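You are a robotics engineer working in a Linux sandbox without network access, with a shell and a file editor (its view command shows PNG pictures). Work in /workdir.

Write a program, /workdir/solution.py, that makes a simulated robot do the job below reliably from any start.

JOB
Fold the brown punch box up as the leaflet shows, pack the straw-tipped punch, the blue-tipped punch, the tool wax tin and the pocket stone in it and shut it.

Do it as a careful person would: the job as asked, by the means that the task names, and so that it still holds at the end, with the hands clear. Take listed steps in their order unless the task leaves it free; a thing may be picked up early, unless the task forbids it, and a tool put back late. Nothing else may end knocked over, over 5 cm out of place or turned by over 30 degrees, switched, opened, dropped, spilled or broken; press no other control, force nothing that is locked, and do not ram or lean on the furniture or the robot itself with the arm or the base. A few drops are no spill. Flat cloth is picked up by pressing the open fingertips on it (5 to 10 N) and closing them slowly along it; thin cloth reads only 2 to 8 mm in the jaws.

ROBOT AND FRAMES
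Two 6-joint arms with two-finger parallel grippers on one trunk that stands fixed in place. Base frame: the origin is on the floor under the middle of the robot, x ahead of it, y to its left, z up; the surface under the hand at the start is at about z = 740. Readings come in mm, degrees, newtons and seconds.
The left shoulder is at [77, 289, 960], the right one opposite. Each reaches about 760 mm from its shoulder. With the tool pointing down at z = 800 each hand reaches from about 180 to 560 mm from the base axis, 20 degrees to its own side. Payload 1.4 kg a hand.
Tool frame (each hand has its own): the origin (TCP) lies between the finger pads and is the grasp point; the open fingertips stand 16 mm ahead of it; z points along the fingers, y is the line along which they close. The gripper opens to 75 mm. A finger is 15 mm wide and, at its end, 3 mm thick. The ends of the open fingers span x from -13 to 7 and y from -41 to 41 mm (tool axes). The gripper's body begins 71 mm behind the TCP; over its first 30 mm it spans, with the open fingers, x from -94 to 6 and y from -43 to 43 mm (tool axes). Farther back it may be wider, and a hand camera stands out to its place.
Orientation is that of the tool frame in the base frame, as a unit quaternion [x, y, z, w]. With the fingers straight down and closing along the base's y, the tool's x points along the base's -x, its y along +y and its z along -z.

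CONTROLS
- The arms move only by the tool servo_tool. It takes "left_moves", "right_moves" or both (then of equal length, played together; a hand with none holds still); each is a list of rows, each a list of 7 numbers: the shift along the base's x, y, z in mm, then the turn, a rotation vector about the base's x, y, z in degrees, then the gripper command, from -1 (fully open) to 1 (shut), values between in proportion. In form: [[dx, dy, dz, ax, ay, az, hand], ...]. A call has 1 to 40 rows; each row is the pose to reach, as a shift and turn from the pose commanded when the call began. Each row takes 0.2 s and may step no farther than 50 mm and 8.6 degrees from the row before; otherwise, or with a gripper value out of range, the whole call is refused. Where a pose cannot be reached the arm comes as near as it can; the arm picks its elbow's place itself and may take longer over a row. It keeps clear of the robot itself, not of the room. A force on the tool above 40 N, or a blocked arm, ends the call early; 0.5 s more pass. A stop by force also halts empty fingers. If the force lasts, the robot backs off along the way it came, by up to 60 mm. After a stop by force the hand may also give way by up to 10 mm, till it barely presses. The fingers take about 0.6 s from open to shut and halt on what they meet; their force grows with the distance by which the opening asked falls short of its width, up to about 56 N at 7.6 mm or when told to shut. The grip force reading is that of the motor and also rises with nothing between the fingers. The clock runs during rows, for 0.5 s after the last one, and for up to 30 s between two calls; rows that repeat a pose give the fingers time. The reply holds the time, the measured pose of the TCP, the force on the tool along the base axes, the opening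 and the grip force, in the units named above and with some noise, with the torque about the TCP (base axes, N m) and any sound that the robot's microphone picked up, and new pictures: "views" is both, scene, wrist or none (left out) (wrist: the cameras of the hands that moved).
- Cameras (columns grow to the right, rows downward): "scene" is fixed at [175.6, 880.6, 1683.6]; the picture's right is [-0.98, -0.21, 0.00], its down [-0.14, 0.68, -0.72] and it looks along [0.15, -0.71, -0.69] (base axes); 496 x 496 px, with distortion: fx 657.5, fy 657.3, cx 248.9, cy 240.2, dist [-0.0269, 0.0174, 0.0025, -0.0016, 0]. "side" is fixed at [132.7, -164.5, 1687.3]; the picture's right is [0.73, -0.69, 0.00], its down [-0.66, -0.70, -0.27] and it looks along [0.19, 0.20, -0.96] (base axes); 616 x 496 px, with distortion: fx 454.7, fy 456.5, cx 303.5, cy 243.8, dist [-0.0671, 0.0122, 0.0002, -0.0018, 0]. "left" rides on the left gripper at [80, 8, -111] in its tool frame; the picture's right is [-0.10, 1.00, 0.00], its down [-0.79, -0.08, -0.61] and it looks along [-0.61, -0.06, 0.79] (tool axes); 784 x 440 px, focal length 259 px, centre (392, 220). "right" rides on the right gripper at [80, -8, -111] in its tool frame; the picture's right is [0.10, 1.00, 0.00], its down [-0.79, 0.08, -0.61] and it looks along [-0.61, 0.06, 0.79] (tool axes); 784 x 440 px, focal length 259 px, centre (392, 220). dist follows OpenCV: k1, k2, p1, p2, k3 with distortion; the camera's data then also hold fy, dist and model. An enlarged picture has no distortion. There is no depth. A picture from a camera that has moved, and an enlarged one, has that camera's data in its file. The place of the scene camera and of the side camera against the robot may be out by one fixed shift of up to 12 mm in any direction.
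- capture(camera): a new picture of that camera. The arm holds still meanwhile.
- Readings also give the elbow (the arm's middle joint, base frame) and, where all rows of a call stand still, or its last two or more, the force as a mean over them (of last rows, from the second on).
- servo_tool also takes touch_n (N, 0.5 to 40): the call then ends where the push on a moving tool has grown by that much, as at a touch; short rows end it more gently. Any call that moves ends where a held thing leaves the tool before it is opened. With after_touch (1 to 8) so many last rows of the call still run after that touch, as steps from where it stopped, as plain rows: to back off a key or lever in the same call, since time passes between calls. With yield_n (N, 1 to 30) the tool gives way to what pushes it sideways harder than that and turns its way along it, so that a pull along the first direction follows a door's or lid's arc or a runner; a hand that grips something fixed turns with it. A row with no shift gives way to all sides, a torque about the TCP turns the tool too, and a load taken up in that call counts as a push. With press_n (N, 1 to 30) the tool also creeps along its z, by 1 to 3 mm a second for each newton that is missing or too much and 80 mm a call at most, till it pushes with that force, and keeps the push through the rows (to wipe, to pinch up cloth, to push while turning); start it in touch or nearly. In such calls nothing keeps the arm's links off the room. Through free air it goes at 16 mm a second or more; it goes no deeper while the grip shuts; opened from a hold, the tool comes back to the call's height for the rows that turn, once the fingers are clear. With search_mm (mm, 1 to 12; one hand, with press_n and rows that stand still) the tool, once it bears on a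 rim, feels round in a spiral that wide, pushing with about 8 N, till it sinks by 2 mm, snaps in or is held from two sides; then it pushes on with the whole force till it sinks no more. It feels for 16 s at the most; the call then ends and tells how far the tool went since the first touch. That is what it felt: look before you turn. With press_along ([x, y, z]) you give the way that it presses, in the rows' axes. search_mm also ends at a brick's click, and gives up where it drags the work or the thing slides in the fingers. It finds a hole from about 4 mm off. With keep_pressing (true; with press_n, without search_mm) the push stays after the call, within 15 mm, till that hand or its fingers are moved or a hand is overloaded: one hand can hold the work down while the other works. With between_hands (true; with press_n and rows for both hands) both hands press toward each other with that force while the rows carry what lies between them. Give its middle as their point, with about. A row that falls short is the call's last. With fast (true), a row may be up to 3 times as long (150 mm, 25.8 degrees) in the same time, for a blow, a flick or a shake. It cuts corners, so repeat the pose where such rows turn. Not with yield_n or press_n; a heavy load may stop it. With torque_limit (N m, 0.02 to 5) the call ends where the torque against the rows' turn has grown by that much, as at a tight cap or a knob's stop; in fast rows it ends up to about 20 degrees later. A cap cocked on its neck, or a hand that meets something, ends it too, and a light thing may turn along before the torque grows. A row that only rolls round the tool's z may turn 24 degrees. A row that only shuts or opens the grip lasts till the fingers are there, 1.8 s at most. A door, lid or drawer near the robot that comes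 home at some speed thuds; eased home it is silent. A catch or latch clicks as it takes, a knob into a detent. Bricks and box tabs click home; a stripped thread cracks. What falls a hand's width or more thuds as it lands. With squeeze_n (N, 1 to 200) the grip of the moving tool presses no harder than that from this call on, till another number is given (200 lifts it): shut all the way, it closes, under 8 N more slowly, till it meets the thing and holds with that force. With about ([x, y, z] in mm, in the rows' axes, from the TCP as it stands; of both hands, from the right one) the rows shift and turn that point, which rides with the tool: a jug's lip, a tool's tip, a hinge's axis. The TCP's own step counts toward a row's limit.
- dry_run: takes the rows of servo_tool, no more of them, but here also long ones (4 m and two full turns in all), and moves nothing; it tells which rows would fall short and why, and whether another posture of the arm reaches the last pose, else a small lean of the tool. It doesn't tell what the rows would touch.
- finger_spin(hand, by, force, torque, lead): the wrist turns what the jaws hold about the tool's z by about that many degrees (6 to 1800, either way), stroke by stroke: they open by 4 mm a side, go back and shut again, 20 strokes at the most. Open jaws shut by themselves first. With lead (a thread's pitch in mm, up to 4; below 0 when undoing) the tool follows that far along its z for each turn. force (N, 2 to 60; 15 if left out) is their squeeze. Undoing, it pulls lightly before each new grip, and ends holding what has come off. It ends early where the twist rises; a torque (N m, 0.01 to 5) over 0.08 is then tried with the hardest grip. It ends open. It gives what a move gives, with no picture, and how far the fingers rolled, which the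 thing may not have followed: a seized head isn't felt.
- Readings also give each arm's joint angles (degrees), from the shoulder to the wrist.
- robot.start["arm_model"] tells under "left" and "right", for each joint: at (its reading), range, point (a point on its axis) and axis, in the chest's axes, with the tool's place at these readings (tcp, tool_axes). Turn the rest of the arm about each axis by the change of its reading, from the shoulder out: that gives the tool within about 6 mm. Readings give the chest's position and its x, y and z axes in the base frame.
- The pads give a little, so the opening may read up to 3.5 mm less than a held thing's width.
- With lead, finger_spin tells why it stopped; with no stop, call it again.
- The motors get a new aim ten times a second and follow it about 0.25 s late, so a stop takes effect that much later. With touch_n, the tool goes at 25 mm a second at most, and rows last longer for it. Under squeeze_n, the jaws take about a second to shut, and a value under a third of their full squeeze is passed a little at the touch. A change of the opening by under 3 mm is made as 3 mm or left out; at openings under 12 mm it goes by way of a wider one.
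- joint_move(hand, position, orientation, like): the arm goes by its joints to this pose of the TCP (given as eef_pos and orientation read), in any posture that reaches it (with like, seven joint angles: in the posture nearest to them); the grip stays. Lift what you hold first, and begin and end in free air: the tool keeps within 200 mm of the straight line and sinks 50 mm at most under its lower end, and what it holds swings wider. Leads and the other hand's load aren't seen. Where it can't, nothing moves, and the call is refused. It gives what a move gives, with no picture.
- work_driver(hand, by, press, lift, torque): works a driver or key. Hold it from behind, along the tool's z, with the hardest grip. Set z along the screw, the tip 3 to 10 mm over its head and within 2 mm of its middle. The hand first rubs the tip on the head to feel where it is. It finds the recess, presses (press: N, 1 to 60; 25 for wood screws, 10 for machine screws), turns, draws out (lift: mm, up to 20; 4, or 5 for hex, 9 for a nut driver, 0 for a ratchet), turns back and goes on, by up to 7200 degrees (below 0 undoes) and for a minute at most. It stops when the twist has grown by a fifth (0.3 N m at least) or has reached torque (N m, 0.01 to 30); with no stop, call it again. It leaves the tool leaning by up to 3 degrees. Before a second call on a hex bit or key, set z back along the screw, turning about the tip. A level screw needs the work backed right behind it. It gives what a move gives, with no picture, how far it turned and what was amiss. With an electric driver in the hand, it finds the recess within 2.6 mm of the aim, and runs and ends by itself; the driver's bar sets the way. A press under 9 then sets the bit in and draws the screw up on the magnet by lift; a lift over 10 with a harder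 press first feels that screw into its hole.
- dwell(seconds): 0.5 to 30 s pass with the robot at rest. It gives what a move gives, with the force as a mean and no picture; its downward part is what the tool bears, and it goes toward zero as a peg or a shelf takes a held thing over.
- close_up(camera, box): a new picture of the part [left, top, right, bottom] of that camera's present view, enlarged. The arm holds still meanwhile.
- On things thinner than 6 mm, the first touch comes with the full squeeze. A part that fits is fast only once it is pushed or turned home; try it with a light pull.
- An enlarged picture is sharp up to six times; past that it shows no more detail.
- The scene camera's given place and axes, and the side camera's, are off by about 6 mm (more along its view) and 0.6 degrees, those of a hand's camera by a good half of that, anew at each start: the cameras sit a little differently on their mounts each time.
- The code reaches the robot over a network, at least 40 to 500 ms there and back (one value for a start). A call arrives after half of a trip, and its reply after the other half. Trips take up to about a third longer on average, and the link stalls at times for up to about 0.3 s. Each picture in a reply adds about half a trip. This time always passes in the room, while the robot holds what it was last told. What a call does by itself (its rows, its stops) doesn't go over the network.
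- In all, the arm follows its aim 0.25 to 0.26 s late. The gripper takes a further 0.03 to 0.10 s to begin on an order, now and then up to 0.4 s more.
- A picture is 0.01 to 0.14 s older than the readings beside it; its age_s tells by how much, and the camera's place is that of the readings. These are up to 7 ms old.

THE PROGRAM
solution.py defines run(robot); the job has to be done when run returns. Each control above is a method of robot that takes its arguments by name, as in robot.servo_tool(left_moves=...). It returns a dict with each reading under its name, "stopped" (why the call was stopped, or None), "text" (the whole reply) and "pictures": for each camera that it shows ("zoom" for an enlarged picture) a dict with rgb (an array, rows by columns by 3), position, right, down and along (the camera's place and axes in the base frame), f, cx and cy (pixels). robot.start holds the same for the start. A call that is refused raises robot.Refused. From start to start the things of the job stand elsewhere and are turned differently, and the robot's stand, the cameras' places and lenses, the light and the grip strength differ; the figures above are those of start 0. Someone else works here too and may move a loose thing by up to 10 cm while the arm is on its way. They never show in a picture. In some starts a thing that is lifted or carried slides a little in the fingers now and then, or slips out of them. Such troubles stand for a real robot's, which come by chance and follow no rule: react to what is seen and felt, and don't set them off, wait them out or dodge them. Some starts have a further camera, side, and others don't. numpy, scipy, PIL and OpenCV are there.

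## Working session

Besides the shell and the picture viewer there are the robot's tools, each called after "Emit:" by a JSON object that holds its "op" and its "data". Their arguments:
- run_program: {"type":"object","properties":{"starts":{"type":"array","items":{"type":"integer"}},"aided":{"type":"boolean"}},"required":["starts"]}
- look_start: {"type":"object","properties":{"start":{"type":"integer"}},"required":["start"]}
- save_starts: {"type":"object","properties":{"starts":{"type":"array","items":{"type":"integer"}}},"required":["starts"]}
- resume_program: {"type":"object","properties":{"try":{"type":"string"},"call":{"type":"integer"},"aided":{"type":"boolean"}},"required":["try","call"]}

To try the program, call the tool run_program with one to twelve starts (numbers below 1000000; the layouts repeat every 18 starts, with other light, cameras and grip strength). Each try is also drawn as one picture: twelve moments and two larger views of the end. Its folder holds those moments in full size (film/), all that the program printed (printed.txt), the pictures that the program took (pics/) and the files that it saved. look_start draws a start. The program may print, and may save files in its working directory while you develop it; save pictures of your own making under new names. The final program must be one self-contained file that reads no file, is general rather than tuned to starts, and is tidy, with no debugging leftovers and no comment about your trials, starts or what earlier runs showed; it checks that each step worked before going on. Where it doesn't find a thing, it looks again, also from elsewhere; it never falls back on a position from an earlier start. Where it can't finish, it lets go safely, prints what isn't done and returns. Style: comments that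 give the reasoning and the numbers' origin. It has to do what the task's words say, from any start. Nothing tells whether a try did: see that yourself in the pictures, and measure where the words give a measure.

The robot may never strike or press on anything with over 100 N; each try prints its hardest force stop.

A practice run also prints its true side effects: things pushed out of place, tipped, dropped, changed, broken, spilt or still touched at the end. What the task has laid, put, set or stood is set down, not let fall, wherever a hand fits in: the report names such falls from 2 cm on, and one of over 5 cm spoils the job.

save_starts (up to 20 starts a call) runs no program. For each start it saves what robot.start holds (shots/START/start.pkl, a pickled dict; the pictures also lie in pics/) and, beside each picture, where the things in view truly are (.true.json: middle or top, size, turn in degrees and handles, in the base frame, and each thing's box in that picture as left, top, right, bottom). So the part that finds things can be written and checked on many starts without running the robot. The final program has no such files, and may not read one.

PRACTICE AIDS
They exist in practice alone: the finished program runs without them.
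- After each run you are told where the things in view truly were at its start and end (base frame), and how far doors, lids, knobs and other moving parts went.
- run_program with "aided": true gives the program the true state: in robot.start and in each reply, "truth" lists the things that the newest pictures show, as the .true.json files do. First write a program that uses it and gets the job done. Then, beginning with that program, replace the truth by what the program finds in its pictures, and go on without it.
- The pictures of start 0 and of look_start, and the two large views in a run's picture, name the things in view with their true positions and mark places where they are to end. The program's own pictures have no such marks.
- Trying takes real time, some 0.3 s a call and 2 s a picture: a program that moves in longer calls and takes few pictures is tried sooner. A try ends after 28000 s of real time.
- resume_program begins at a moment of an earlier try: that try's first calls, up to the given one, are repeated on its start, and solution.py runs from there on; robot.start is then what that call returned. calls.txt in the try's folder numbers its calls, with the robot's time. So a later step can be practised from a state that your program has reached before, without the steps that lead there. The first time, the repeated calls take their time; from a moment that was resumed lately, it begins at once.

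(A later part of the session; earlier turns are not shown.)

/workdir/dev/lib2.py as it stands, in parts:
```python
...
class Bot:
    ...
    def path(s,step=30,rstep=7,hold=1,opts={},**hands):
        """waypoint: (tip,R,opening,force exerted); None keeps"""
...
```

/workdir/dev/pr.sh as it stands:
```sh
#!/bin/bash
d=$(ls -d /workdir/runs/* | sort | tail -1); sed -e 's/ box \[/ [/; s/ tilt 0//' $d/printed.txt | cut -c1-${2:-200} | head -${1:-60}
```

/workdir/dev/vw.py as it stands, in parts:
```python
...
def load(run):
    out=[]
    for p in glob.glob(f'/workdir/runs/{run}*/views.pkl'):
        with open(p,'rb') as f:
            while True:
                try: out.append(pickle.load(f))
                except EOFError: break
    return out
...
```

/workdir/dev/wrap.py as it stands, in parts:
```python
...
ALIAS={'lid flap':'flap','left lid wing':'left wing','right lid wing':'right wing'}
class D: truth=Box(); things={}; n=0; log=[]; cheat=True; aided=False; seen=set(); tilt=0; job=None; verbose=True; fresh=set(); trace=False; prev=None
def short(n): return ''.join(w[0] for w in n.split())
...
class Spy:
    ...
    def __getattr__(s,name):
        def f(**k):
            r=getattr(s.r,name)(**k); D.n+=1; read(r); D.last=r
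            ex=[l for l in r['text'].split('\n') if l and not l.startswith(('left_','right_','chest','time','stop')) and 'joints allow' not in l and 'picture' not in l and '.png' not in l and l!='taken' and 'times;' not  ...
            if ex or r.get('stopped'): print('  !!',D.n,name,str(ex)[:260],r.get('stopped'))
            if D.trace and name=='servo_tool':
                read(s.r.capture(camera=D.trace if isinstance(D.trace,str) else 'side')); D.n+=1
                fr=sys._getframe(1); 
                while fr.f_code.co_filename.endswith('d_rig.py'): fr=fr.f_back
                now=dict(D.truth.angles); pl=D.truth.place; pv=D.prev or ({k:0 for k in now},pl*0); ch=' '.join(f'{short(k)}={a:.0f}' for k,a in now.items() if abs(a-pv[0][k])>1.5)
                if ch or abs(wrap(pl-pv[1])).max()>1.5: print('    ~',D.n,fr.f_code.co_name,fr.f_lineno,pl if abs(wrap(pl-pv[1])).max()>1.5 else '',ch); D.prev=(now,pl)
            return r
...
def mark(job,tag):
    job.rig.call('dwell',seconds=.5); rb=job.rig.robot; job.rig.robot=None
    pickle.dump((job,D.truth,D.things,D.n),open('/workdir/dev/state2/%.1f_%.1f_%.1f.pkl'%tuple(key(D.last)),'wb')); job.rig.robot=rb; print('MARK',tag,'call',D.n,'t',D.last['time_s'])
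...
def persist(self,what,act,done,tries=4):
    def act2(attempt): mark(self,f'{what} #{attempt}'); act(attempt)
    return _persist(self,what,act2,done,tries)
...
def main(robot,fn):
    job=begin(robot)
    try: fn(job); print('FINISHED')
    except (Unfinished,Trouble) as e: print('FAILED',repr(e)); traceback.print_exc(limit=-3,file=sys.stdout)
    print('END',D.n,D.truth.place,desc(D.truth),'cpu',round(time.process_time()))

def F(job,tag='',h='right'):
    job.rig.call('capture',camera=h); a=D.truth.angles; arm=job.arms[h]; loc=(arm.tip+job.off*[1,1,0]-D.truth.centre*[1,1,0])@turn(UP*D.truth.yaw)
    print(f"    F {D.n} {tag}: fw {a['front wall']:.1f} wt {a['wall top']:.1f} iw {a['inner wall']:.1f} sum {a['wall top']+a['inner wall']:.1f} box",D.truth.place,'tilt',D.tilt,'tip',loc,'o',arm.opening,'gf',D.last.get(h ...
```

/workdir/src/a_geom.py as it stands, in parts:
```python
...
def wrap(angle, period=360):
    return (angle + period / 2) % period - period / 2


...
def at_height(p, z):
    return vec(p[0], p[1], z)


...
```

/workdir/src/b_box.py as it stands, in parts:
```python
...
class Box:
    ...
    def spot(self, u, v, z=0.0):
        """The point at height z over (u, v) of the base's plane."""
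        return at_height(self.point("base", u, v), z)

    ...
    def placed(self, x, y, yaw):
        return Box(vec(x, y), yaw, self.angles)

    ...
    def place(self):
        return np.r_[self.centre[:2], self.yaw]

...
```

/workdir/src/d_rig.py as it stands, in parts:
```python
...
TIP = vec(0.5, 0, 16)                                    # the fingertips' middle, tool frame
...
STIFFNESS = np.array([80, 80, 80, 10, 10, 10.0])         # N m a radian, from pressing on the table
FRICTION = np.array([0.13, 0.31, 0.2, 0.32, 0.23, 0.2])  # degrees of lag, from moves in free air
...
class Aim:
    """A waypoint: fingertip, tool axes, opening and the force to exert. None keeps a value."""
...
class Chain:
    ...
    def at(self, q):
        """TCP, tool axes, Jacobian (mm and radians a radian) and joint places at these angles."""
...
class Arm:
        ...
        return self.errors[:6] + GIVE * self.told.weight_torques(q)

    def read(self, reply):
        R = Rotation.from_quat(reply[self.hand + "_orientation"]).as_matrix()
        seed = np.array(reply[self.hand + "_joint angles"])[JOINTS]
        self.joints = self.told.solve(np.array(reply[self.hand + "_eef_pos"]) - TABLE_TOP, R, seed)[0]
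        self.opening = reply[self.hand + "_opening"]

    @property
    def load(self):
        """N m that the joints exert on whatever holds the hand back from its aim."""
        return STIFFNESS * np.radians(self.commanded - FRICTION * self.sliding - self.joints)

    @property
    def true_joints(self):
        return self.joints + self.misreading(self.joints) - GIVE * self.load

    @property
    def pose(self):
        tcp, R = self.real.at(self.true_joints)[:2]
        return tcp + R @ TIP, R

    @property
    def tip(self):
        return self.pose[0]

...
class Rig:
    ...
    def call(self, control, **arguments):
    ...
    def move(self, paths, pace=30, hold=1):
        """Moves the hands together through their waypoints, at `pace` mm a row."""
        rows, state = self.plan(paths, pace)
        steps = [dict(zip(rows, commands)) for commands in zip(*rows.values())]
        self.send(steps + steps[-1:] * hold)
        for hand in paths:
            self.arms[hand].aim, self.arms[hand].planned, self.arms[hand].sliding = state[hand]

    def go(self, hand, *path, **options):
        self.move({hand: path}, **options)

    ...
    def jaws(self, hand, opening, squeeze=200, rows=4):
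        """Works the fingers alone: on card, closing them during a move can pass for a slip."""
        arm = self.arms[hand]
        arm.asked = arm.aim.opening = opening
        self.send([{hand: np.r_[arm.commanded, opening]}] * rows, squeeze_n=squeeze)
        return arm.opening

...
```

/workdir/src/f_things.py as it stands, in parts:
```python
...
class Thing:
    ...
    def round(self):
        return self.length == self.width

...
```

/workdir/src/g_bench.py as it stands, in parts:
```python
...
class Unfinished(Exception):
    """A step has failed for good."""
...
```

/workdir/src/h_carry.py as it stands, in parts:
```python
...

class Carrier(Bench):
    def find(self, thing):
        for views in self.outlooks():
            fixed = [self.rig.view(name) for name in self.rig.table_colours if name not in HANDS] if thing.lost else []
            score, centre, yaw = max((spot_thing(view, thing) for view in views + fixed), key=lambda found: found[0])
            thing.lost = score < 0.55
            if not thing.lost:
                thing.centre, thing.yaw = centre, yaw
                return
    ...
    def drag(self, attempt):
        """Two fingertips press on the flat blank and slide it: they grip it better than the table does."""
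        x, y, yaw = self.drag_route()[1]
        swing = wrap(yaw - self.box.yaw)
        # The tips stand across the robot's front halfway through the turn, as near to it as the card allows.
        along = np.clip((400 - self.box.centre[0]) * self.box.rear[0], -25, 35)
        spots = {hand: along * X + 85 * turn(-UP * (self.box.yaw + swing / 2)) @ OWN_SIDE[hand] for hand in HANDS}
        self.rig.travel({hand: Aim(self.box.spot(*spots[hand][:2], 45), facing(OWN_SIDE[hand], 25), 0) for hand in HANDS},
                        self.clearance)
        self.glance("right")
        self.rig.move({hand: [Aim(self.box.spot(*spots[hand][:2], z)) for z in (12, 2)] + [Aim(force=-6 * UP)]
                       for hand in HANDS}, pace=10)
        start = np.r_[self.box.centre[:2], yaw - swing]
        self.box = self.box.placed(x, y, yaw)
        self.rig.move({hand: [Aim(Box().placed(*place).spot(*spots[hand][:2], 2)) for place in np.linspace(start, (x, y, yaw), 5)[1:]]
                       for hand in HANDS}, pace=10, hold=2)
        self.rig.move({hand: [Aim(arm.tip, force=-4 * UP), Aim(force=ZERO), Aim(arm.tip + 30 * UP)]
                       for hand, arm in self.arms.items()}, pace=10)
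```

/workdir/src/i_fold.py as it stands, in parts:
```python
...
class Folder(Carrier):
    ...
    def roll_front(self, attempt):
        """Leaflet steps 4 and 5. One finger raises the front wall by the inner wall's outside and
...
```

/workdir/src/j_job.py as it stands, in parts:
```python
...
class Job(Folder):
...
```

```bash
cd /workdir; cat > dev/lg.sh <<'E'
#!/bin/bash
# usage: lg.sh RUN START [grep pattern] [width]
grep -E "${3:-.}" /workdir/runs/$1_start$2/log.txt | cut -c1-${4:-170}
E
chmod +x dev/lg.sh; for s in 1 2 3 4 5 6 7 8 9 11; do echo "== $s $(grep -E '^CAL' runs/069_start$s/log.txt | cut -c1-120)"; grep -E '!!|trying|FAIL |CHEAT' runs/069_start$s/log.txt | cut -c1-200 | head -4; python3 - <<E
import pickle,sys; sys.path[:0]=['dev']
from vw import *
print('   ',*[r[4].place.round().astype(int) for r in load('069_start$s/../069_start$s') if 'look' in r[5]][:11])
E
done; tail -1 runs/069_start*/log.txt | grep END | awk '{print $2,$(NF-2),$NF}' | tr '\n' ';'
```

```text
== 1 CAL 21 [ 432.9  -45.1 -148.8] [-10.1   2.9   0.2] [-0.1 -0.3  0.4  2.4  1.6  2. ] [ 0.3 -0.3  0.7 -0.3  0.2 -0. ]
  154 persist/look FAIL n40 0.08 d[-18.   -2.1 -23.6]  CHEAT POSE
  167 persist/look FAIL n49 0.11 d[-16.   -2.7 -22.3]  CHEAT POSE
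  179 persist/look FAIL n33 0.08 d[-18.   -4.5 -27.5]  CHEAT POSE
  191 persist/look FAIL n27 0.06 d[-16.5  -3.5 -26.5]  CHEAT POSE
    [ 443  -48 -149] [ 440  -45 -159] [ 436  -42 -167] [431 -40 179] [427 -40 171] [423 -42 164] [419 -43 158] [417 -44 156] [414 -44 154] [416 -52 142] [413 -54 133]
== 2 CAL 22 [403.4 -71.6  -3.6] [-4.6  0.4  0.4] [-0.1 -0.4  0.7  0.   0.5 -1.2] [ 0.2 -0.8  0.4 -0.9  1.  -1.7]
clearing the bench: the blue-tipped punch is not where it was; trying again
    [408 -72  -4] [358 -12   1] [352  -7   2] [351  -6   2] [350  -5   2] [349  -5   2] [349  -5   2] [349  -5   2] [349  -5   2] [348  -5   2] [348  -5   2]
== 3 CAL 22 [360.4  13.   -4. ] [-6.6  1.   0. ] [-0.2 -0.2  0.2  1.4  0.3 -1.2] [ 0.3 -0.6  0.4 -1.1  0.4 -1.6]
    [367  12  -4] [356   7  -4] [353   5  -4] [353   5  -4] [353   5  -4] [353   5  -4] [353   5  -4] [353   5  -4] [353   5  -4] [352   5  -4] [351   5  -4]
== 4 CAL 22 [321.1 -22.4  10.8] [-3.9  6.6  0.8] [-0.5 -0.  -0.1  2.7  1.7  0.2] [ 0.4 -0.2  0.4 -2.5 -1.6  0.8]
    [325 -29  10] [328 -20   7] [329 -18   7] [329 -18   6] [329 -18   6] [329 -18   6] [329 -17   6] [329 -17   6] [329 -17   6] [329 -17   6] [329 -17   6]
== 5 CAL 20 [ 503.8 -140.7  146.1] [-4.2  7.3  1.1] [-0.6  0.4 -0.9  4.5  0.4 -2.7] [ 0.6  0.4  0.1 -2.3 -0.5 -1.4]
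  110 persist/look FAIL n37 0.07 d[-36.  24. -18.]  CHEAT POSE
  122 persist/look FAIL n45 0.09 d[-25.  14. -12.]  CHEAT POSE
  134 persist/look FAIL n51 0.10 d[-21.  11. -11.]  CHEAT POSE
  195 persist/look FAIL n24 0.04 d[-29.1   6.5 -30.3]  CHEAT POSE
    [ 508 -148  145] [436 -74 128] [425 -64 122] [421 -61 121] [420 -60 120] [419 -60 119] [418 -59 119] [417 -59 119] [412 -58 115] [408 -57 112] [405 -57 110]
== 6 CAL 22 [350.7  37.7 -19.7] [ 4.7 -0.3  0.3] [ 0.6 -0.3  0.9 -3.8  2.7  0.7] [ 0.1 -0.2  0.4 -1.8  1.3  1.5]
  242 persist/look FAIL n51 0.11 d[ -8. -19.  13.]  CHEAT POSE
  254 persist/look FAIL n75 0.17 d[ -6. -14.  11.]  CHEAT POSE
  267 persist/look FAIL n70 0.16 d[ -6. -14.  11.]  CHEAT POSE
  280 persist/look FAIL n71 0.16 d[ -5. -13.  11.]  CHEAT POSE
    [346  38 -20] [338  19 -13] [336  14 -11] [336  14 -11] [335  13 -11] [335  13 -11] [335  12 -11] [335  12 -10] [335  11 -10] [334  11 -10] [334  11 -10]
== 7 CAL 22 [473.8  50.8  38. ] [-5.2 -3.2  0. ] [ 0.2 -0.2  0.5 -0.2  1.   1.7] [ 0.3 -0.1  0.4 -0.4  1.5 -2.9]
  90 persist/look ok n280 0.63 d[-18.5  -4.6  -0.1]  CHEAT POSE
    [479  54  38] [362   7   8] [352   4   4] [351   4   4] [350   4   4] [350   3   4] [350   3   4] [349   3   4] [349   3   3] [349   3   3] [349   3   3]
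== 8 CAL 22 [ 429.7  107.6 -160.1] [-2.3 -0.4  0.9] [-0.2 -0.1  0.7  0.5  0.3  1. ] [ 0.7  0.2 -0.4 -1.5  2.  -4.5]
  131 persist/look FAIL n35 0.08 d[ -4.4 -26.1 -20. ]  CHEAT POSE
  141 persist/look FAIL n46 0.11 d[ -4.6 -22.7 -19.5]  CHEAT POSE
  153 persist/look FAIL n61 0.14 d[ -3.6 -16.7 -17. ]  CHEAT POSE
  166 persist/look FAIL n41 0.08 d[ -9. -19. -24.]  CHEAT POSE
    [ 432  108 -161] [419  55 175] [413  25 162] [409   4 153] [409 -31 134] [406 -37 130] [404 -40 127] [404 -41 127] [403 -42 126] [403 -42 125] [403 -43 125]
== 9 CAL 22 [461.4  -1.5 171.1] [ 8.4 -2.5  0.1] [-0.1 -0.1  0.  -3.2 -0.2  0.3] [-0.4 -0.1  0.1 -2.3 -0.5 -3.7]
  121 persist/look FAIL n53 0.12 d[ -6.5 -18.1 -20.5]  CHEAT POSE
  133 persist/look FAIL n54 0.12 d[ -7.3 -18.3 -20.5]  CHEAT POSE
  144 persist/look FAIL n44 0.10 d[ -5.8 -17.3 -20. ]  CHEAT POSE
  156 persist/look FAIL n34 0.07 d[-17. -21. -32.]  CHEAT POSE
    [453   1 171] [437  -8 161] [430 -12 156] [425 -15 153] [417 -29 142] [411 -34 137] [406 -37 133] [403 -39 131] [401 -40 129] [399 -41 128] [397 -41 126]
== 11 CAL 20 [454.8 -18.5   0.9] [-1.2  6.5  0.9] [-1.   0.1 -0.2  3.3  0.2  1.7] [ 0.7 -0.  -0.4 -4.1 -0.4 -5.7]
  142 persist/look ok n254 0.57 d[-31.2   4.    1.6]  CHEAT POSE
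    [456 -25   0] [372  -8  -1] [357  -6  -1] [352  -5  -1] [350  -5  -1] [350  -5  -1] [350  -5  -1] [350  -5  -1] [349  -5  -1] [349  -5  -1] [349  -5  -1]tail: option used in invalid context -- 1
```

```bash
cd /workdir; for s in 0 10 6 5; do echo "== $s"; grep -E '!!|trying|FAIL |CHEAT|MARK|carry' runs/069_start$s/log.txt | grep -v "MARK moving the box #[1-9]" | cut -c1-190 | head -50; done; grep -h MARK runs/069_start{1,3}/log.txt | head -14 | tr '\n' ';'
```

```text
== 0
  carry 36 tool wax tin right [ 509.7 -205.4    9. ] 0 ([515.0, -205.0, 749.0], 27.0) -> [(array([ 520., -205.,    0.]), None)]
  carry 55 tool wax tin right [ 518.9 -202.7    9. ] 0 ([524.0, -198.0, 749.0], 28.0) -> [(array([ 520., -205.,    0.]), None)]
  carry 72 straw-tipped punch left [441.  255.1   9.5] 9 ([439.0, 257.0, 749.0], 12.0) -> [(array([510., 270.,   0.]), 90)]
clearing the bench: the straw-tipped punch is not where it was put; trying again
  carry 98 blue-tipped punch left [298.3 190.8   8.5] 328 ([305.0, 187.0, 748.0], -26.0) -> [(array([335., 330.,   0.]), 0)]
  carry 117 pocket stone right [ 286.1 -250.6    8. ] 48 ([293.0, -249.0, 748.0], -133.0) -> [(array([ 345., -315.,    0.]), 90)]
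MARK raising the right side #0 call 142 t 215.7
MARK raising the left side #0 call 182 t 282.3
MARK folding the back ears #0 call 221 t 347.5
MARK moving the box #0 call 222 t 348.6
  251 push_ear/glance ok n320 0.90 d[-5.5 -4.   0.1] lfe=-37-4 rbe=93+8 CHEAT
MARK folding the front ears #0 call 262 t 438.6
MARK squaring the sides #0 call 289 t 502.4
MARK locking the front wall #0 call 310 t 539.4
  !! 345 servo_tool [] stopped in row 1 (right hand): the force on the tool passed its limit at 40 N (the readings are from after the stop); the commanded pose is now the measured one
locking the front wall: stopped in row 1 (right hand): the force on the tool passed its limit at 40 N (the readings are from after the stop); the commanded pose is now the measured one; tryi
  354 persist/look FAIL n107 0.15 d[-8.6 38.6 -0.1] fw=52+38 wt=56+29 iw=59+35 lfe=88-7 rfe=88-8 CHEAT POSE
MARK locking the front wall #1 call 355 t 624.5
MARK moving the box #0 call 356 t 625.6
  391 pin/glance ok n172 0.73 d[-6.2 -2.5 -0.3] fw=51-46 wt=56+4 iw=59-6 CHEAT
  !! 420 servo_tool [] stopped in row 10 (right hand): the force on the tool passed its limit at 40 N (the readings are from after the stop); the commanded pose is now the measured one
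locking the front wall: stopped in row 10 (right hand): the force on the tool passed its limit at 40 N (the readings are from after the stop); the commanded pose is now the measured one; try
  430 persist/look ok n561 0.73 d[-5.2 -2.9  0.1] fw=15+76 wt=56+2 iw=60-27 CHEAT
MARK locking the front wall #2 call 431 t 766.9
  485 persist/look ok n563 0.74 d[-6.9 -2.6 -0.2] fw=10+85 wt=44-39 iw=47-2 rfe=57+22 CHEAT
MARK locking the front wall #3 call 486 t 882.8
MARK moving the box #0 call 487 t 883.9
moving the box: the box is not where it was; trying again
  570 persist/look ok n527 0.78 d[-5.9 -3.  -0.8] fw=10+84 wt=45-40 iw=50-42 CHEAT
== 10
  carry 34 blue-tipped punch left [548.5  87.6   8.5] 96 ([551.0, 86.0, 748.0], 95.0) -> [(array([525., 245.,   0.]), 90)]
  carry 53 pocket stone right [ 464.8 -295.8    8. ] 130 ([468.0, -298.0, 748.0], 130.0) -> [(array([ 510., -295.,    0.]), 90)]
  carry 70 straw-tipped punch left [331.9 126.    9.5] 260 ([334.0, 124.0, 749.0], -100.0) -> [(array([290., 250.,   0.]), 90)]
MARK raising the right side #0 call 92 t 177.5
MARK moving the box #0 call 93 t 178.8
MARK raising the left side #0 call 154 t 293.9
MARK folding the back ears #0 call 194 t 370.1
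MARK moving the box #0 call 195 t 371.4
  233 persist/look ok n553 0.74 d[-4.   0.4 -0.3] ls=82+10 lbe=96+5 CHEAT
MARK folding the front ears #0 call 234 t 469.4
MARK squaring the sides #0 call 254 t 531.4
MARK locking the front wall #0 call 270 t 567.0
  !! 302 servo_tool ['heard: click, click'] None
  !! 306 servo_tool [] stopped in row 1 (right hand): the force on the tool passed its limit at 40 N (the readings are from after the stop); the commanded pose is now the measured one
locking the front wall: stopped in row 1 (right hand): the force on the tool passed its limit at 40 N (the readings are from after the stop); the commanded pose is now the measured one; tryi
  315 persist/look ok n635 0.82 d[-3.4 -0.4 -0.2] fw=89+4 wt=84-49 iw=96-44 ls=90+5 lfe=90-4 rfe=90-6 CHEAT
MARK raising the back wall #0 call 316 t 662.0
MARK folding the left wing #0 call 340 t 715.6
folding the left wing: the left hand cannot reach [308.  62. 179.]; trying again
MARK folding the left wing #1 call 357 t 743.9
folding the left wing: the left hand cannot reach [307.  64. 177.]; trying again
MARK folding the left wing #2 call 376 t 774.4
folding the left wing: the left hand cannot reach [307.  66. 175.]; trying again
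MARK folding the left wing #3 call 393 t 801.6
folding the left wing: the left hand cannot reach [307.  66. 175.]; trying again
== 6
  carry 35 tool wax tin right [ 489.2 -198.3    9. ] 0 ([482.0, -200.0, 749.0], -138.0) -> [(array([ 520., -200.,    0.]), None)]
  carry 50 tool wax tin right [ 520.2 -198.7    9. ] 0 ([514.0, -201.0, 749.0], -137.0) -> [(array([ 520., -200.,    0.]), None)]
  carry 68 tool wax tin right [ 518.9 -197.8    9. ] 0 ([513.0, -198.0, 749.0], -137.0) -> [(array([ 520., -200.,    0.]), None)]
  carry 86 tool wax tin right [ 517.1 -202.5    9. ] 0 ([511.0, -201.0, 749.0], -136.0) -> [(array([ 520., -200.,    0.]), None)]
  carry 106 tool wax tin right [ 519.5 -199.3    9. ] 0 ([513.0, -199.0, 749.0], -136.0) -> [(array([ 520., -200.,    0.]), None)]
  carry 127 tool wax tin right [ 521.9 -198.5    9. ] 0 ([515.0, -197.0, 749.0], -136.0) -> [(array([ 520., -200.,    0.]), None)]
  carry 149 tool wax tin right [ 517.9 -200.7    9. ] 0 ([512.0, -201.0, 749.0], -136.0) -> [(array([ 520., -200.,    0.]), None)]
  carry 167 straw-tipped punch left [460.5 271.4   9.5] 354 ([456.0, 266.0, 749.0], -3.0) -> [(array([510., 270.,   0.]), 90)]
  carry 188 pocket stone right [ 389.4 -142.1    8. ] 149 ([383.0, -141.0, 748.0], 155.0) -> [(array([ 345., -315.,    0.]), 90)]
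  carry 209 blue-tipped punch left [225.1 195.6   8.5] 55 ([220.0, 195.0, 748.0], 55.0) -> [(array([335., 330.,   0.]), 0)]
MARK raising the right side #0 call 230 t 402.4
MARK moving the box #0 call 231 t 403.8
  242 persist/look FAIL n51 0.11 d[ -8. -19.  13.]  CHEAT POSE
  254 persist/look FAIL n75 0.17 d[ -6. -14.  11.]  CHEAT POSE
  267 persist/look FAIL n70 0.16 d[ -6. -14.  11.]  CHEAT POSE
  280 persist/look FAIL n71 0.16 d[ -5. -13.  11.]  CHEAT POSE
  304 persist/look FAIL n80 0.18 d[ -5. -12.  11.]  CHEAT POSE
== 5
  carry 34 blue-tipped punch left [540.1 103.5   8.5] 216 ([547.0, 95.0, 748.0], -145.0) -> [(array([530., 245.,   0.]), 90)]
  carry 55 pocket stone right [ 440.2 -363.1    8. ] 69 ([440.0, -368.0, 748.0], 64.0) -> [(array([ 440., -385.,    0.]), 0)]
  carry 72 straw-tipped punch left [401.3  88.5   9.5] 13 ([411.0, 84.0, 749.0], 12.0) -> [(array([305., 445.,   0.]), 90)]
MARK raising the right side #0 call 97 t 151.9
MARK moving the box #0 call 98 t 153.0
  110 persist/look FAIL n37 0.07 d[-36.  24. -18.]  CHEAT POSE
  122 persist/look FAIL n45 0.09 d[-25.  14. -12.]  CHEAT POSE
  134 persist/look FAIL n51 0.10 d[-21.  11. -11.]  CHEAT POSE
  195 persist/look FAIL n24 0.04 d[-29.1   6.5 -30.3]  CHEAT POSE
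  207 persist/look FAIL n22 0.04 d[-26.6   6.6 -29.5]  CHEAT POSE
  220 persist/look FAIL n21 0.04 d[-25.6   7.1 -29. ]  CHEAT POSE
MARK raising the right side #0 call 142 t 224.4;MARK moving the box #0 call 143 t 225.5;MARK moving the box #1 call 155 t 243.2;MARK moving the box #2 call 168 t 261.3;MARK moving the box #3 call 180 t 278.5;MARK moving the box #4 call 192 t 295.9;MARK moving the box #5 call 203 t 312.2;MARK moving the box #6 call 213 t 327.2;MARK moving the box #7 call 226 t 344.8;MARK moving the box #8 call 239 t 362.3;MARK moving the box #9 call 251 t 379.6;MARK raising the right side #0 call 104 t 185.8;MARK moving the box #0 call 105 t 187.0;MARK moving the box #1 call 115 t 203.2;
```

```bash
cd /workdir; sed -n '326,347p' runs/069_start0/calls.txt | cut -c1-220; echo; sed -n '294,308p' runs/069_start10/calls.txt | cut -c1-220
```

```text
326 568.9 s servo_tool
327 569.0 s capture
328 572.6 s servo_tool
329 575.1 s servo_tool
330 578.1 s servo_tool
331 581.2 s servo_tool
332 582.8 s servo_tool
333 584.9 s servo_tool
334 586.6 s servo_tool
335 588.0 s servo_tool
336 590.8 s servo_tool
337 592.5 s servo_tool
338 593.7 s servo_tool
339 596.5 s servo_tool
340 599.3 s servo_tool
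341 600.8 s servo_tool
342 603.5 s servo_tool
343 606.5 s servo_tool
344 609.4 s servo_tool
345 610.3 s servo_tool
346 611.8 s servo_tool
347 613.5 s servo_tool

294 618.5 s servo_tool
295 620.4 s servo_tool
296 622.0 s servo_tool
297 625.1 s servo_tool
298 626.9 s servo_tool
299 628.4 s servo_tool
300 631.6 s servo_tool
301 634.7 s servo_tool
302 636.5 s servo_tool
303 639.1 s servo_tool
304 642.7 s servo_tool
305 645.8 s servo_tool
306 646.9 s servo_tool
307 648.2 s servo_tool
308 650.0 s servo_tool
```

View /workdir/runs/069_start5/film.png

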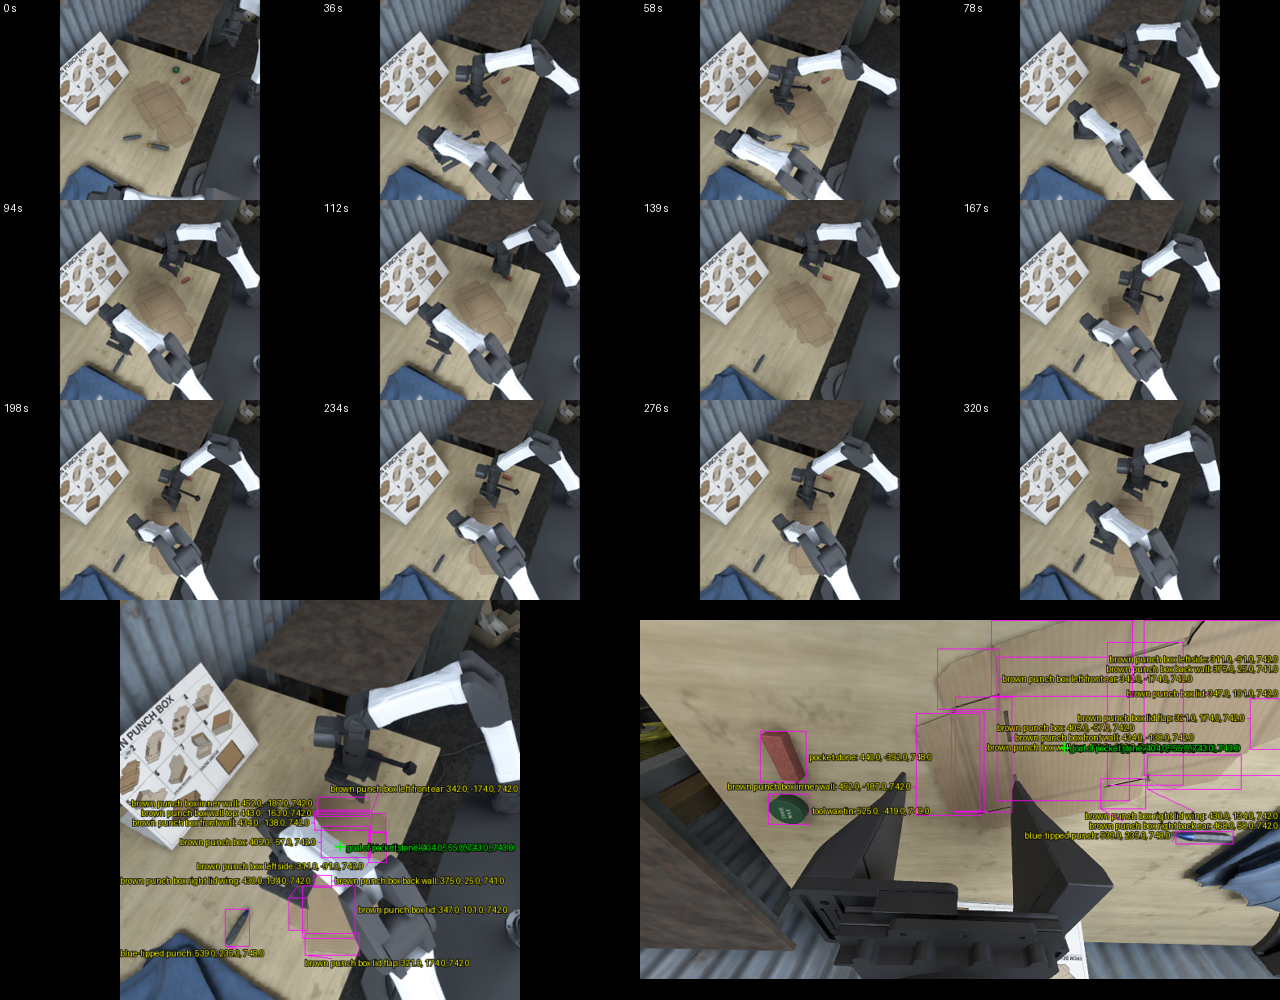

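```bash
cd /workdir && cat > dev/ed.py <<'E'
def sub(f,a,b,n=1):
    f='/workdir/'+f; s=open(f).read(); assert s.count(a)>=1,(f,a); open(f,'w').write(s.replace(a,b) if n==0 else s.replace(a,b,n))
def swap(f,start,end,new):
    """replace from the text `start` up to (not including) the text `end` (None: end of file)"""
    f='/workdir/'+f; s=open(f).read(); a=s.index(start); b=len(s) if end is None else s.index(end,a+1); open(f,'w').write(s[:a]+new+s[b:])
E
python3 - <<'E'
import sys; sys.path[:0]=['dev']
from ed import *
sub('src/d_rig.py','''    @property
    def true_joints(self):''','''    @property
    def force(self):
        """The force that the fingertips exert. The wrist's joints have the least friction and tell the most."""
        _, R, J, _ = self.real.at(self.true_joints)
        doubt = STIFFNESS * np.radians(FRICTION)
        levers = (J[:3].T + np.cross(J[3:].T, R @ TIP)) / 1000
        return np.linalg.lstsq(levers / doubt[:, None], self.load / doubt, rcond=None)[0]

    @property
    def true_joints(self):''')
swap('src/h_carry.py','        start = np.r_[self.box.centre[:2], yaw - swing]','        self.rig.move({hand: [Aim(arm.tip, force=-4','''        start, goal = np.r_[self.box.centre[:2], yaw - swing], np.array([x, y, yaw])
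        self.box = self.box.placed(*goal)
        # The drag that one leg of the way has met is given in advance on the next.
        for share in (0.25, 0.5, 0.75, 1, 1, 1, 1):
            box = self.box.placed(*start + (goal - start) * share)
            self.rig.move({hand: [Aim(box.spot(*spots[hand][:2], 2), force=at_height(arm.force, -5))]
                           for hand, arm in self.arms.items()}, pace=10, hold=2)
            DEBUG(self)
''')
sub('src/h_carry.py','class Carrier(Bench):','def DEBUG(self): pass\nclass Carrier(Bench):')
sub('src/h_carry.py','Aim(force=-6 * UP)]','Aim(force=-5 * UP)]')
sub('dev/wrap.py','''            if D.trace and name''','''            if D.forces and name=='servo_tool':
                fr=sys._getframe(1)
                while fr.f_code.co_filename.endswith('d_rig.py'): fr=fr.f_back
                print('    f',D.n,fr.f_code.co_name,fr.f_lineno,len(k.get('right_moves') or k.get('left_moves')),np.array(r['left_wrist_force']),np.array(r['right_wrist_force']),'o',r['right_opening'],'g',r['right_gripper_force'],np.array(r['right_eef_pos']),(r['stopped'] or '')[:20])
            if D.trace and name''')
sub('dev/wrap.py','trace=False;','trace=False; forces=False;')
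E
cat > solution.py <<'E'
import sys; sys.path[:0]=['/workdir/dev']
from wrap import *
def f(job):
    D.forces=True
    job.persist("locking the front wall", job.roll_front, lambda: job.locked,1)
def run(robot): main(robot,f)
E
cp solution.py /tmp/s1.py
```

```text
(no output)
```

Emit:
{"op": "resume_program", "data": {"try": "069_start10", "call": 270, "aided": true}}

```text
start 10: the program ran to its end; ended at 653 s after 42 calls; force stops 1, the hardest at 40 N; side effects: none; picture: runs/070_start10/film.png
truly, at the start (base frame, mm): brown punch box middle [365.0, -116.0, 741.0], turned -96.0 degrees; straw-tipped punch middle [334.0, 124.0, 749.0], turned -100.0 degrees; brown punch box inside top [367.0, -116.0, 743.0], turned -96.0 degrees; blue-tipped punch middle [551.0, 86.0, 748.0], turned 95.0 degrees; tool wax tin middle [321.0, -326.0, 749.0], turned 160.0 degrees; pocket stone middle [468.0, -298.0, 748.0], turned 130.0 degrees; brown punch box left front ear middle [287.0, -8.0, 741.0], turned to -0.0 degrees (shut 90.0, open 0.0); brown punch box left side middle [376.0, -17.0, 741.0], turned to -0.0 degrees (shut 90.0, open 0.0); brown punch box wall top middle [253.0, -104.0, 741.0], turned to -0.0 degrees (shut 90.0, open 0.0); brown punch box front wall middle [279.0, -106.0, 741.0], turned to -0.0 degrees (shut 90.0, open 0.0); brown punch box inner wall middle [228.0, -101.0, 741.0], turned to 0.0 degrees (shut 90.0, open 0.0); brown punch box right side middle [355.0, -214.0, 741.0], turned to -0.0 degrees (shut 90.0, open 0.0); brown punch box right front ear middle [266.0, -204.0, 741.0], turned to -0.0 degrees (shut 90.0, open 0.0); brown punch box left back ear middle [462.0, -27.0, 741.0], turned to 0.0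 degrees (shut 90.0, open 0.0); brown punch box right back ear middle [440.0, -223.0, 741.0], turned to 0.0 degrees (shut 90.0, open 0.0); brown punch box back wall middle [452.0, -125.0, 741.0], turned to -0.0 degrees (shut 90.0, open 0.0)
truly, at the end (base frame, mm): brown punch box middle [384.0, -97.0, 741.0], turned 0.0 degrees; straw-tipped punch middle [292.0, 248.0, 749.0], turned -90.0 degrees; brown punch box inside top [384.0, -95.0, 743.0], turned 0.0 degrees; blue-tipped punch middle [530.0, 244.0, 748.0], turned 88.0 degrees; tool wax tin middle [321.0, -326.0, 749.0], turned 160.0 degrees; pocket stone middle [512.0, -297.0, 748.0], turned 90.0 degrees; brown punch box inner wall middle [384.0, -165.0, 791.0], turned to 53.2 degrees (shut 90.0, open 0.0); brown punch box wall top middle [385.0, -188.0, 780.0], turned to 56.0 degrees (shut 90.0, open 0.0); brown punch box front wall middle [384.0, -175.0, 759.0], turned to 51.9 degrees (shut 90.0, open 0.0); brown punch box right front ear middle [432.0, -158.0, 764.0], turned to 87.4 degrees (shut 90.0, open 0.0); brown punch box left front ear middle [336.0, -159.0, 764.0], turned to 87.4 degrees (shut 90.0, open 0.0); brown punch box lid flap middle [382.0, 148.0, 742.0], turned to 0.6 degrees (shut 90.0, open 0.0); brown punch box lid middle [382.0, 71.0, 742.0], turned to -0.1 degrees (shut 90.0, open 0.0); brown punch box right side middle [460.0, -96.0, 764.0], turned to 90.1 degrees (shut 90.0, open 0.0); brown punch box left side middle [307.0, -97.0, 764.0], turned to 90.1 degrees (shut 90.0, open 0.0); brown punch box right lid wing middle [471.0, 75.0, 742.0], turned to 0.8 degrees (shut 90.0, open 0.0)
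truly, parts that move: brown punch box left front ear turns from 90 (shut) to 0 (open) degrees: -0 at the start, -72.6 to 144 on the way, 87.4 at the end; brown punch box left side turns from 90 (shut) to 0 (open) degrees: -0 at the start, -0 to 159 on the way, 90.1 at the end; brown punch box wall top turns from 90 (shut) to 0 (open) degrees: -0 at the start, -0 to 98.4 on the way, 56 at the end; brown punch box front wall turns from 90 (shut) to 0 (open) degrees: -0 at the start, -0.6 to 90.6 on the way, 51.9 at the end; brown punch box inner wall turns from 90 (shut) to 0 (open) degrees: 0 at the start, 0 to 105 on the way, 53.2 at the end; brown punch box right side turns from 90 (shut) to 0 (open) degrees: -0 at the start, -0 to 159.5 on the way, 90.1 at the end; brown punch box right front ear turns from 90 (shut) to 0 (open) degrees: -0 at the start, -74.4 to 145.3 on the way, 87.4 at the end; brown punch box left back ear turns from 90 (shut) to 0 (open) degrees: 0 at the start, -72.6 to 166.3 on the way, 95.8 at the end
FAILED Unfinished('locking the front wall') 312
```

```bash
cd /workdir; dev/pr.sh 60 150 | tail -34
```

```text
    f 294 roll_front 212 5 [ 0.5 -0.1 16.7] [-0.5 -2.5  6.4] o 36.2 g 0.8 [387.3 -93.4 782.2] 
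    f 295 roll_front 212 5 [ 0.2 -1.1 17.9] [-1.9 -2.1  6.2] o 36.2 g 0.9 [387.2 -91.9 776. ] 
    f 296 roll_front 213 4 [ 0.4  0.6 17.6] [-0.3 -2.2  5.1] o 36.2 g 1.0 [387.2 -91.9 776. ] 
    f 297 roll_front 215 11 [ 1.   0.2 17.3] [-0.8 -1.   1.8] o 10.8 g 41.4 [ 387.7 -106.6  775.7] 
    f 298 click_tabs 225 4 [ 2.1 -0.6 17.1] [1.4 1.4 1.5] o 22.4 g 0.2 [ 388.5 -107.1  775.6] 
    f 299 click_tabs 226 3 [ 1.1 -1.  17.7] [5.  2.7 0.6] o 21.9 g 1.6 [ 389.3 -107.7  791.1] 
    f 300 click_tabs 227 8 [ 0.   0.  18.4] [0.6 0.6 0.2] o 12.4 g 5.4 [ 389.2 -108.3  793.1] 
    f 301 click_tabs 228 11 [ 0.6 -0.4 17.1] [-0.6  2.6 26.2] o 12.4 g 13.3 [ 387.8 -110.   784.5] 
  !! 302 servo_tool [] stopped in row 1 (right hand): the force on the tool passed its limit at 40 N (the readings are from after the stop); the comma
    f 302 click_tabs 225 4 [0.2 0.2 0.3] [ 0.1  0.9 -0.1] o 22.7 g 2.3 [ 389.8 -103.2  759.7] stopped in row 1 (ri
locking the front wall: stopped in row 1 (right hand): the force on the tool passed its limit at 40 N (the readings are from after the stop); the comm
    f 303 free_hands 118 2 [-0.2 -0.1  0.7] [0.9 0.2 0.4] o 22.7 g 1.6 [ 390.3 -103.6  759.6] 
    f 304 free_hands 124 5 [ 0.6 -0.6 -2.3] [0.1 0.4 0.7] o 22.7 g 1.7 [ 390.3 -103.8  759.5] 
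    f 305 free_hands 118 2 [ 0.1 -0.8 -0.9] [0.3 0.4 0.9] o 22.1 g 1.3 [ 391.1 -106.8  758.5] 
    f 306 free_hands 120 4 [ 0.5 -1.2 -1. ] [0.1 0.8 0.7] o 42.4 g 0.2 [ 391.  -106.9  758.2] 
    f 307 free_hands 124 5 [ 0.  -0.8 -1.2] [ 0.6 -0.1 -1. ] o 42.1 g 2.0 [ 390.8 -114.   813.8] 
    f 308 outlooks 68 9 [-0.8 -1.2 -0.4] [ 1.7  0.8 -0.3] o 74.5 g 0.1 [ 385.4 -182.7  873.5] 
    f 309 outlooks 68 2 [-0.4 -0.5  0. ] [-1.7 -1.3  0.6] o 74.5 g 0.0 [ 387.5 -176.5  880.5] 
    f 310 outlooks 68 2 [-0.2 -0.1 -0.7] [-0.5  0.1  0.6] o 74.5 g 0.0 [ 387.5 -176.9  877.1] 
  312 persist/look FAIL n147 0.20 d[-1.6 45.2  0.3] fw=52+38 wt=56+29 iw=53+41 ls=90+7 lfe=87-5 rfe=87-6 CHEAT POSE
Traceback (most recent call last):
  File "/workdir/dev/wrap.py", line 99, in main
    try: fn(job); res='FINISHED'
         ~~^^^^^
  File "solution.py", line 5, in f
    job.persist("locking the front wall", job.roll_front, lambda: job.locked,1)
    ~~~~~~~~~~~^^^^^^^^^^^^^^^^^^^^^^^^^^^^^^^^^^^^^^^^^^^^^^^^^^^^^^^^^^^^^^^^
  File "/workdir/dev/wrap.py", line 82, in persist
    return _persist(self,what,act2,done,tries)
  File "/workdir/src/g_bench.py", line 110, in persist
    raise Unfinished(what)
g_bench.Unfinished: locking the front wall
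FAILED Unfinished('locking the front wall')
END 312 [384. -97.  90.] fw=52 wt=56 iw=53 ls=90 lfe=87 lbe=96 rs=90 rfe=87 rbe=89 rw=1 cpu 2 real 97
```

```bash
cd /workdir && cat > solution.py <<'E'
import sys; sys.path[:0]=['/workdir/dev']
from wrap import *
def tabs(job):
    mark(job,'closed'); rig=job.rig; arm=job.arms['right']; F(job,'closed')
    for squeeze in (10,6,16):
        rig.jaws("right", 22); F(job,'open')
        rig.go("right", Aim(job.box.spot(-60, 0, 34), force=ZERO), pace=10)
        rig.jaws("right", 0, squeeze, rows=8); F(job,f'sq {squeeze}')
        for f in (8,16,24,30):
            rig.go("right", Aim(at_height(arm.aim.tip,arm.tip[2]), force=-f*UP - 3*job.box.rear), pace=3, hold=3); F(job,f'  {f} {D.last["right_wrist_force"][2]}')
            if job.locked or arm.tip[2]<14: break
        rig.call('dwell',seconds=4); F(job,'dwell')
        rig.go("right", Aim(arm.tip, force=ZERO))
        if job.locked: break
    raise Unfinished('test')
Job.click_tabs=tabs
def f(job): job.roll_front(0)
def run(robot): main(robot,f)
E
```

```text
(no output)
```

Emit:
{"op": "resume_program", "data": {"try": "069_start10", "call": 270, "aided": true}}

```text
start 10: the program ran to its end; ended at 646 s after 41 calls; force stops 1, the hardest at 40 N; side effects: punch box is still touched; punch box front is still touched; punch box inner is still touched; picture: runs/071_start10/film.png
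truly, at the start (base frame, mm): brown punch box middle [365.0, -116.0, 741.0], turned -96.0 degrees; straw-tipped punch middle [334.0, 124.0, 749.0], turned -100.0 degrees; brown punch box inside top [367.0, -116.0, 743.0], turned -96.0 degrees; blue-tipped punch middle [551.0, 86.0, 748.0], turned 95.0 degrees; tool wax tin middle [321.0, -326.0, 749.0], turned 160.0 degrees; pocket stone middle [468.0, -298.0, 748.0], turned 130.0 degrees; brown punch box left front ear middle [287.0, -8.0, 741.0], turned to -0.0 degrees (shut 90.0, open 0.0); brown punch box left side middle [376.0, -17.0, 741.0], turned to -0.0 degrees (shut 90.0, open 0.0); brown punch box wall top middle [253.0, -104.0, 741.0], turned to -0.0 degrees (shut 90.0, open 0.0); brown punch box front wall middle [279.0, -106.0, 741.0], turned to -0.0 degrees (shut 90.0, open 0.0); brown punch box inner wall middle [228.0, -101.0, 741.0], turned to 0.0 degrees (shut 90.0, open 0.0); brown punch box right side middle [355.0, -214.0, 741.0], turned to -0.0 degrees (shut 90.0, open 0.0); brown punch box right front ear middle [266.0, -204.0, 741.0], turned to -0.0 degrees (shut 90.0, open 0.0); brown punch box left back ear middle [462.0, -27.0, 741.0], turned to 0.0 degrees (shut 90.0, open 0.0); brown punch box right back ear middle [440.0, -223.0, 741.0], turned to 0.0 degrees (shut 90.0, open 0.0); brown punch box back wall middle [452.0, -125.0, 741.0], turned to -0.0 degrees (shut 90.0, open 0.0)
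truly, at the end (base frame, mm): brown punch box middle [384.0, -48.0, 742.0], turned 0.0 degrees; straw-tipped punch middle [292.0, 248.0, 749.0], turned -90.0 degrees; brown punch box inside top [384.0, -46.0, 744.0], turned 0.0 degrees; tool wax tin middle [321.0, -326.0, 749.0], turned 160.0 degrees; pocket stone middle [512.0, -297.0, 748.0], turned 90.0 degrees; brown punch box front wall middle [384.0, -112.0, 765.0], turned to 89.6 degrees (shut 90.0, open 0.0); brown punch box inner wall middle [384.0, -106.0, 766.0], turned to 101.6 degrees (shut 90.0, open 0.0); brown punch box wall top middle [384.0, -109.0, 788.0], turned to 78.8 degrees (shut 90.0, open 0.0); brown punch box right front ear middle [432.0, -109.0, 765.0], turned to 89.6 degrees (shut 90.0, open 0.0); brown punch box left front ear middle [336.0, -108.0, 765.0], turned to 89.6 degrees (shut 90.0, open 0.0); brown punch box left back ear middle [333.0, 11.0, 765.0], turned to 96.0 degrees (shut 90.0, open 0.0); brown punch box right back ear middle [436.0, 13.0, 764.0], turned to 89.2 degrees (shut 90.0, open 0.0); brown punch box back wall middle [385.0, 39.0, 742.0], turned to 0.0 degrees (shut 90.0, open 0.0); brown punch box left side middle [308.0, -47.0, 766.0], turned to 90.1 degrees (shut 90.0, open 0.0); brown punch box right side middle [461.0, -48.0, 764.0], turned to 90.0 degrees (shut 90.0, open 0.0); brown punch box lid middle [385.0, 120.0, 742.0], turned to -0.0 degrees (shut 90.0, open 0.0)
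truly, parts that move: brown punch box left front ear turns from 90 (shut) to 0 (open) degrees: -0 at the start, -0 to 92.3 on the way, 89.6 at the end; brown punch box left side turns from 90 (shut) to 0 (open) degrees: -0 at the start, -0 to 92.1 on the way, 90.1 at the end; brown punch box wall top turns from 90 (shut) to 0 (open) degrees: -0 at the start, -0 to 98.3 on the way, 78.8 at the end; brown punch box front wall turns from 90 (shut) to 0 (open) degrees: -0 at the start, -0.9 to 90.6 on the way, 89.6 at the end; brown punch box inner wall turns from 90 (shut) to 0 (open) degrees: 0 at the start, 0 to 110.9 on the way, 101.6 at the end; brown punch box right side turns from 90 (shut) to 0 (open) degrees: -0 at the start, -0 to 92 on the way, 90 at the end; brown punch box right front ear turns from 90 (shut) to 0 (open) degrees: -0 at the start, -0 to 90.2 on the way, 89.6 at the end; brown punch box left back ear turns from 90 (shut) to 0 (open) degrees: 0 at the start, 0 to 96.1 on the way, 96 at the end
FAILED Trouble('stopped in row 6 (right hand): the force on the tool passed its limit at 40 N (the readings 311
```

```bash
cd /workdir; dev/pr.sh 60 150 | grep -E "MARK| F |!!"
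```

```text
MARK closed call 298 t 627.1
    F 299 closed: fw 90.0 wt 69.2 iw 110.9 sum 180.1 [385. -49.  90.] tip [-60.5  -5.1  17.8] o 8.4 gf None clicks 0
    F 301 open: fw 88.7 wt 70.9 iw 96.6 sum 167.5 [385. -49.  90.] tip [-60.6  -5.3  17.8] o 21.6 gf None clicks 0
    F 304 sq 10: fw 89.5 wt 72.5 iw 98.7 sum 171.2 [385. -49.  90.] tip [-60.9  -4.4  29.8] o 11.6 gf None clicks 0
    F 306   8 9.9: fw 89.1 wt 73.0 iw 98.4 sum 171.4 [385. -49.  90.] tip [-60.1  -6.1  30.3] o 11.6 gf None clicks 0
    F 308   16 16.5: fw 89.0 wt 73.1 iw 98.5 sum 171.6 [385. -49.  90.] tip [-59.6  -6.9  30.8] o 11.6 gf None clicks 0
    F 310   24 22.9: fw 89.0 wt 73.0 iw 98.8 sum 171.8 [385. -49.  90.] tip [-59.3  -7.   31.1] o 11.3 gf None clicks 0
  !! 311 servo_tool [] stopped in row 6 (right hand): the force on the tool passed its limit at 40 N (the readings are from after the stop); the comma
```

```bash
cd /workdir && sed -i "s/'gf',D.last.get(h+'_gripper_force')/'gf',D.servo[h+'_gripper_force'],'F',np.array(D.servo[h+'_wrist_force'])/; s/            r=getattr(s.r,name)(\*\*k); D.n+=1; read(r); D.last=r/&\n            if 'left_eef_pos' in r: D.servo=r/" dev/wrap.py && cat > solution.py <<'E'
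import sys; sys.path[:0]=['/workdir/dev']
from wrap import *
def f(job):
    rig=job.rig; arm=job.arms['right']
    for squeeze in (12,8,5):
        rig.jaws("right", 0, squeeze, rows=8); F(job,f'sq {squeeze}')
        for f in (8,14,20,25):
            rig.go("right", Aim(at_height(arm.aim.tip,arm.tip[2]), force=-f*UP - 3*job.box.rear), pace=3, hold=3); F(job,f'  {f}')
            if job.locked or arm.tip[2]<8: break
        rig.go("right", Aim(arm.tip, force=ZERO)); F(job,'rest')
        if job.locked: break
def run(robot): main(robot,f)
E
```

```text
(no output)
```

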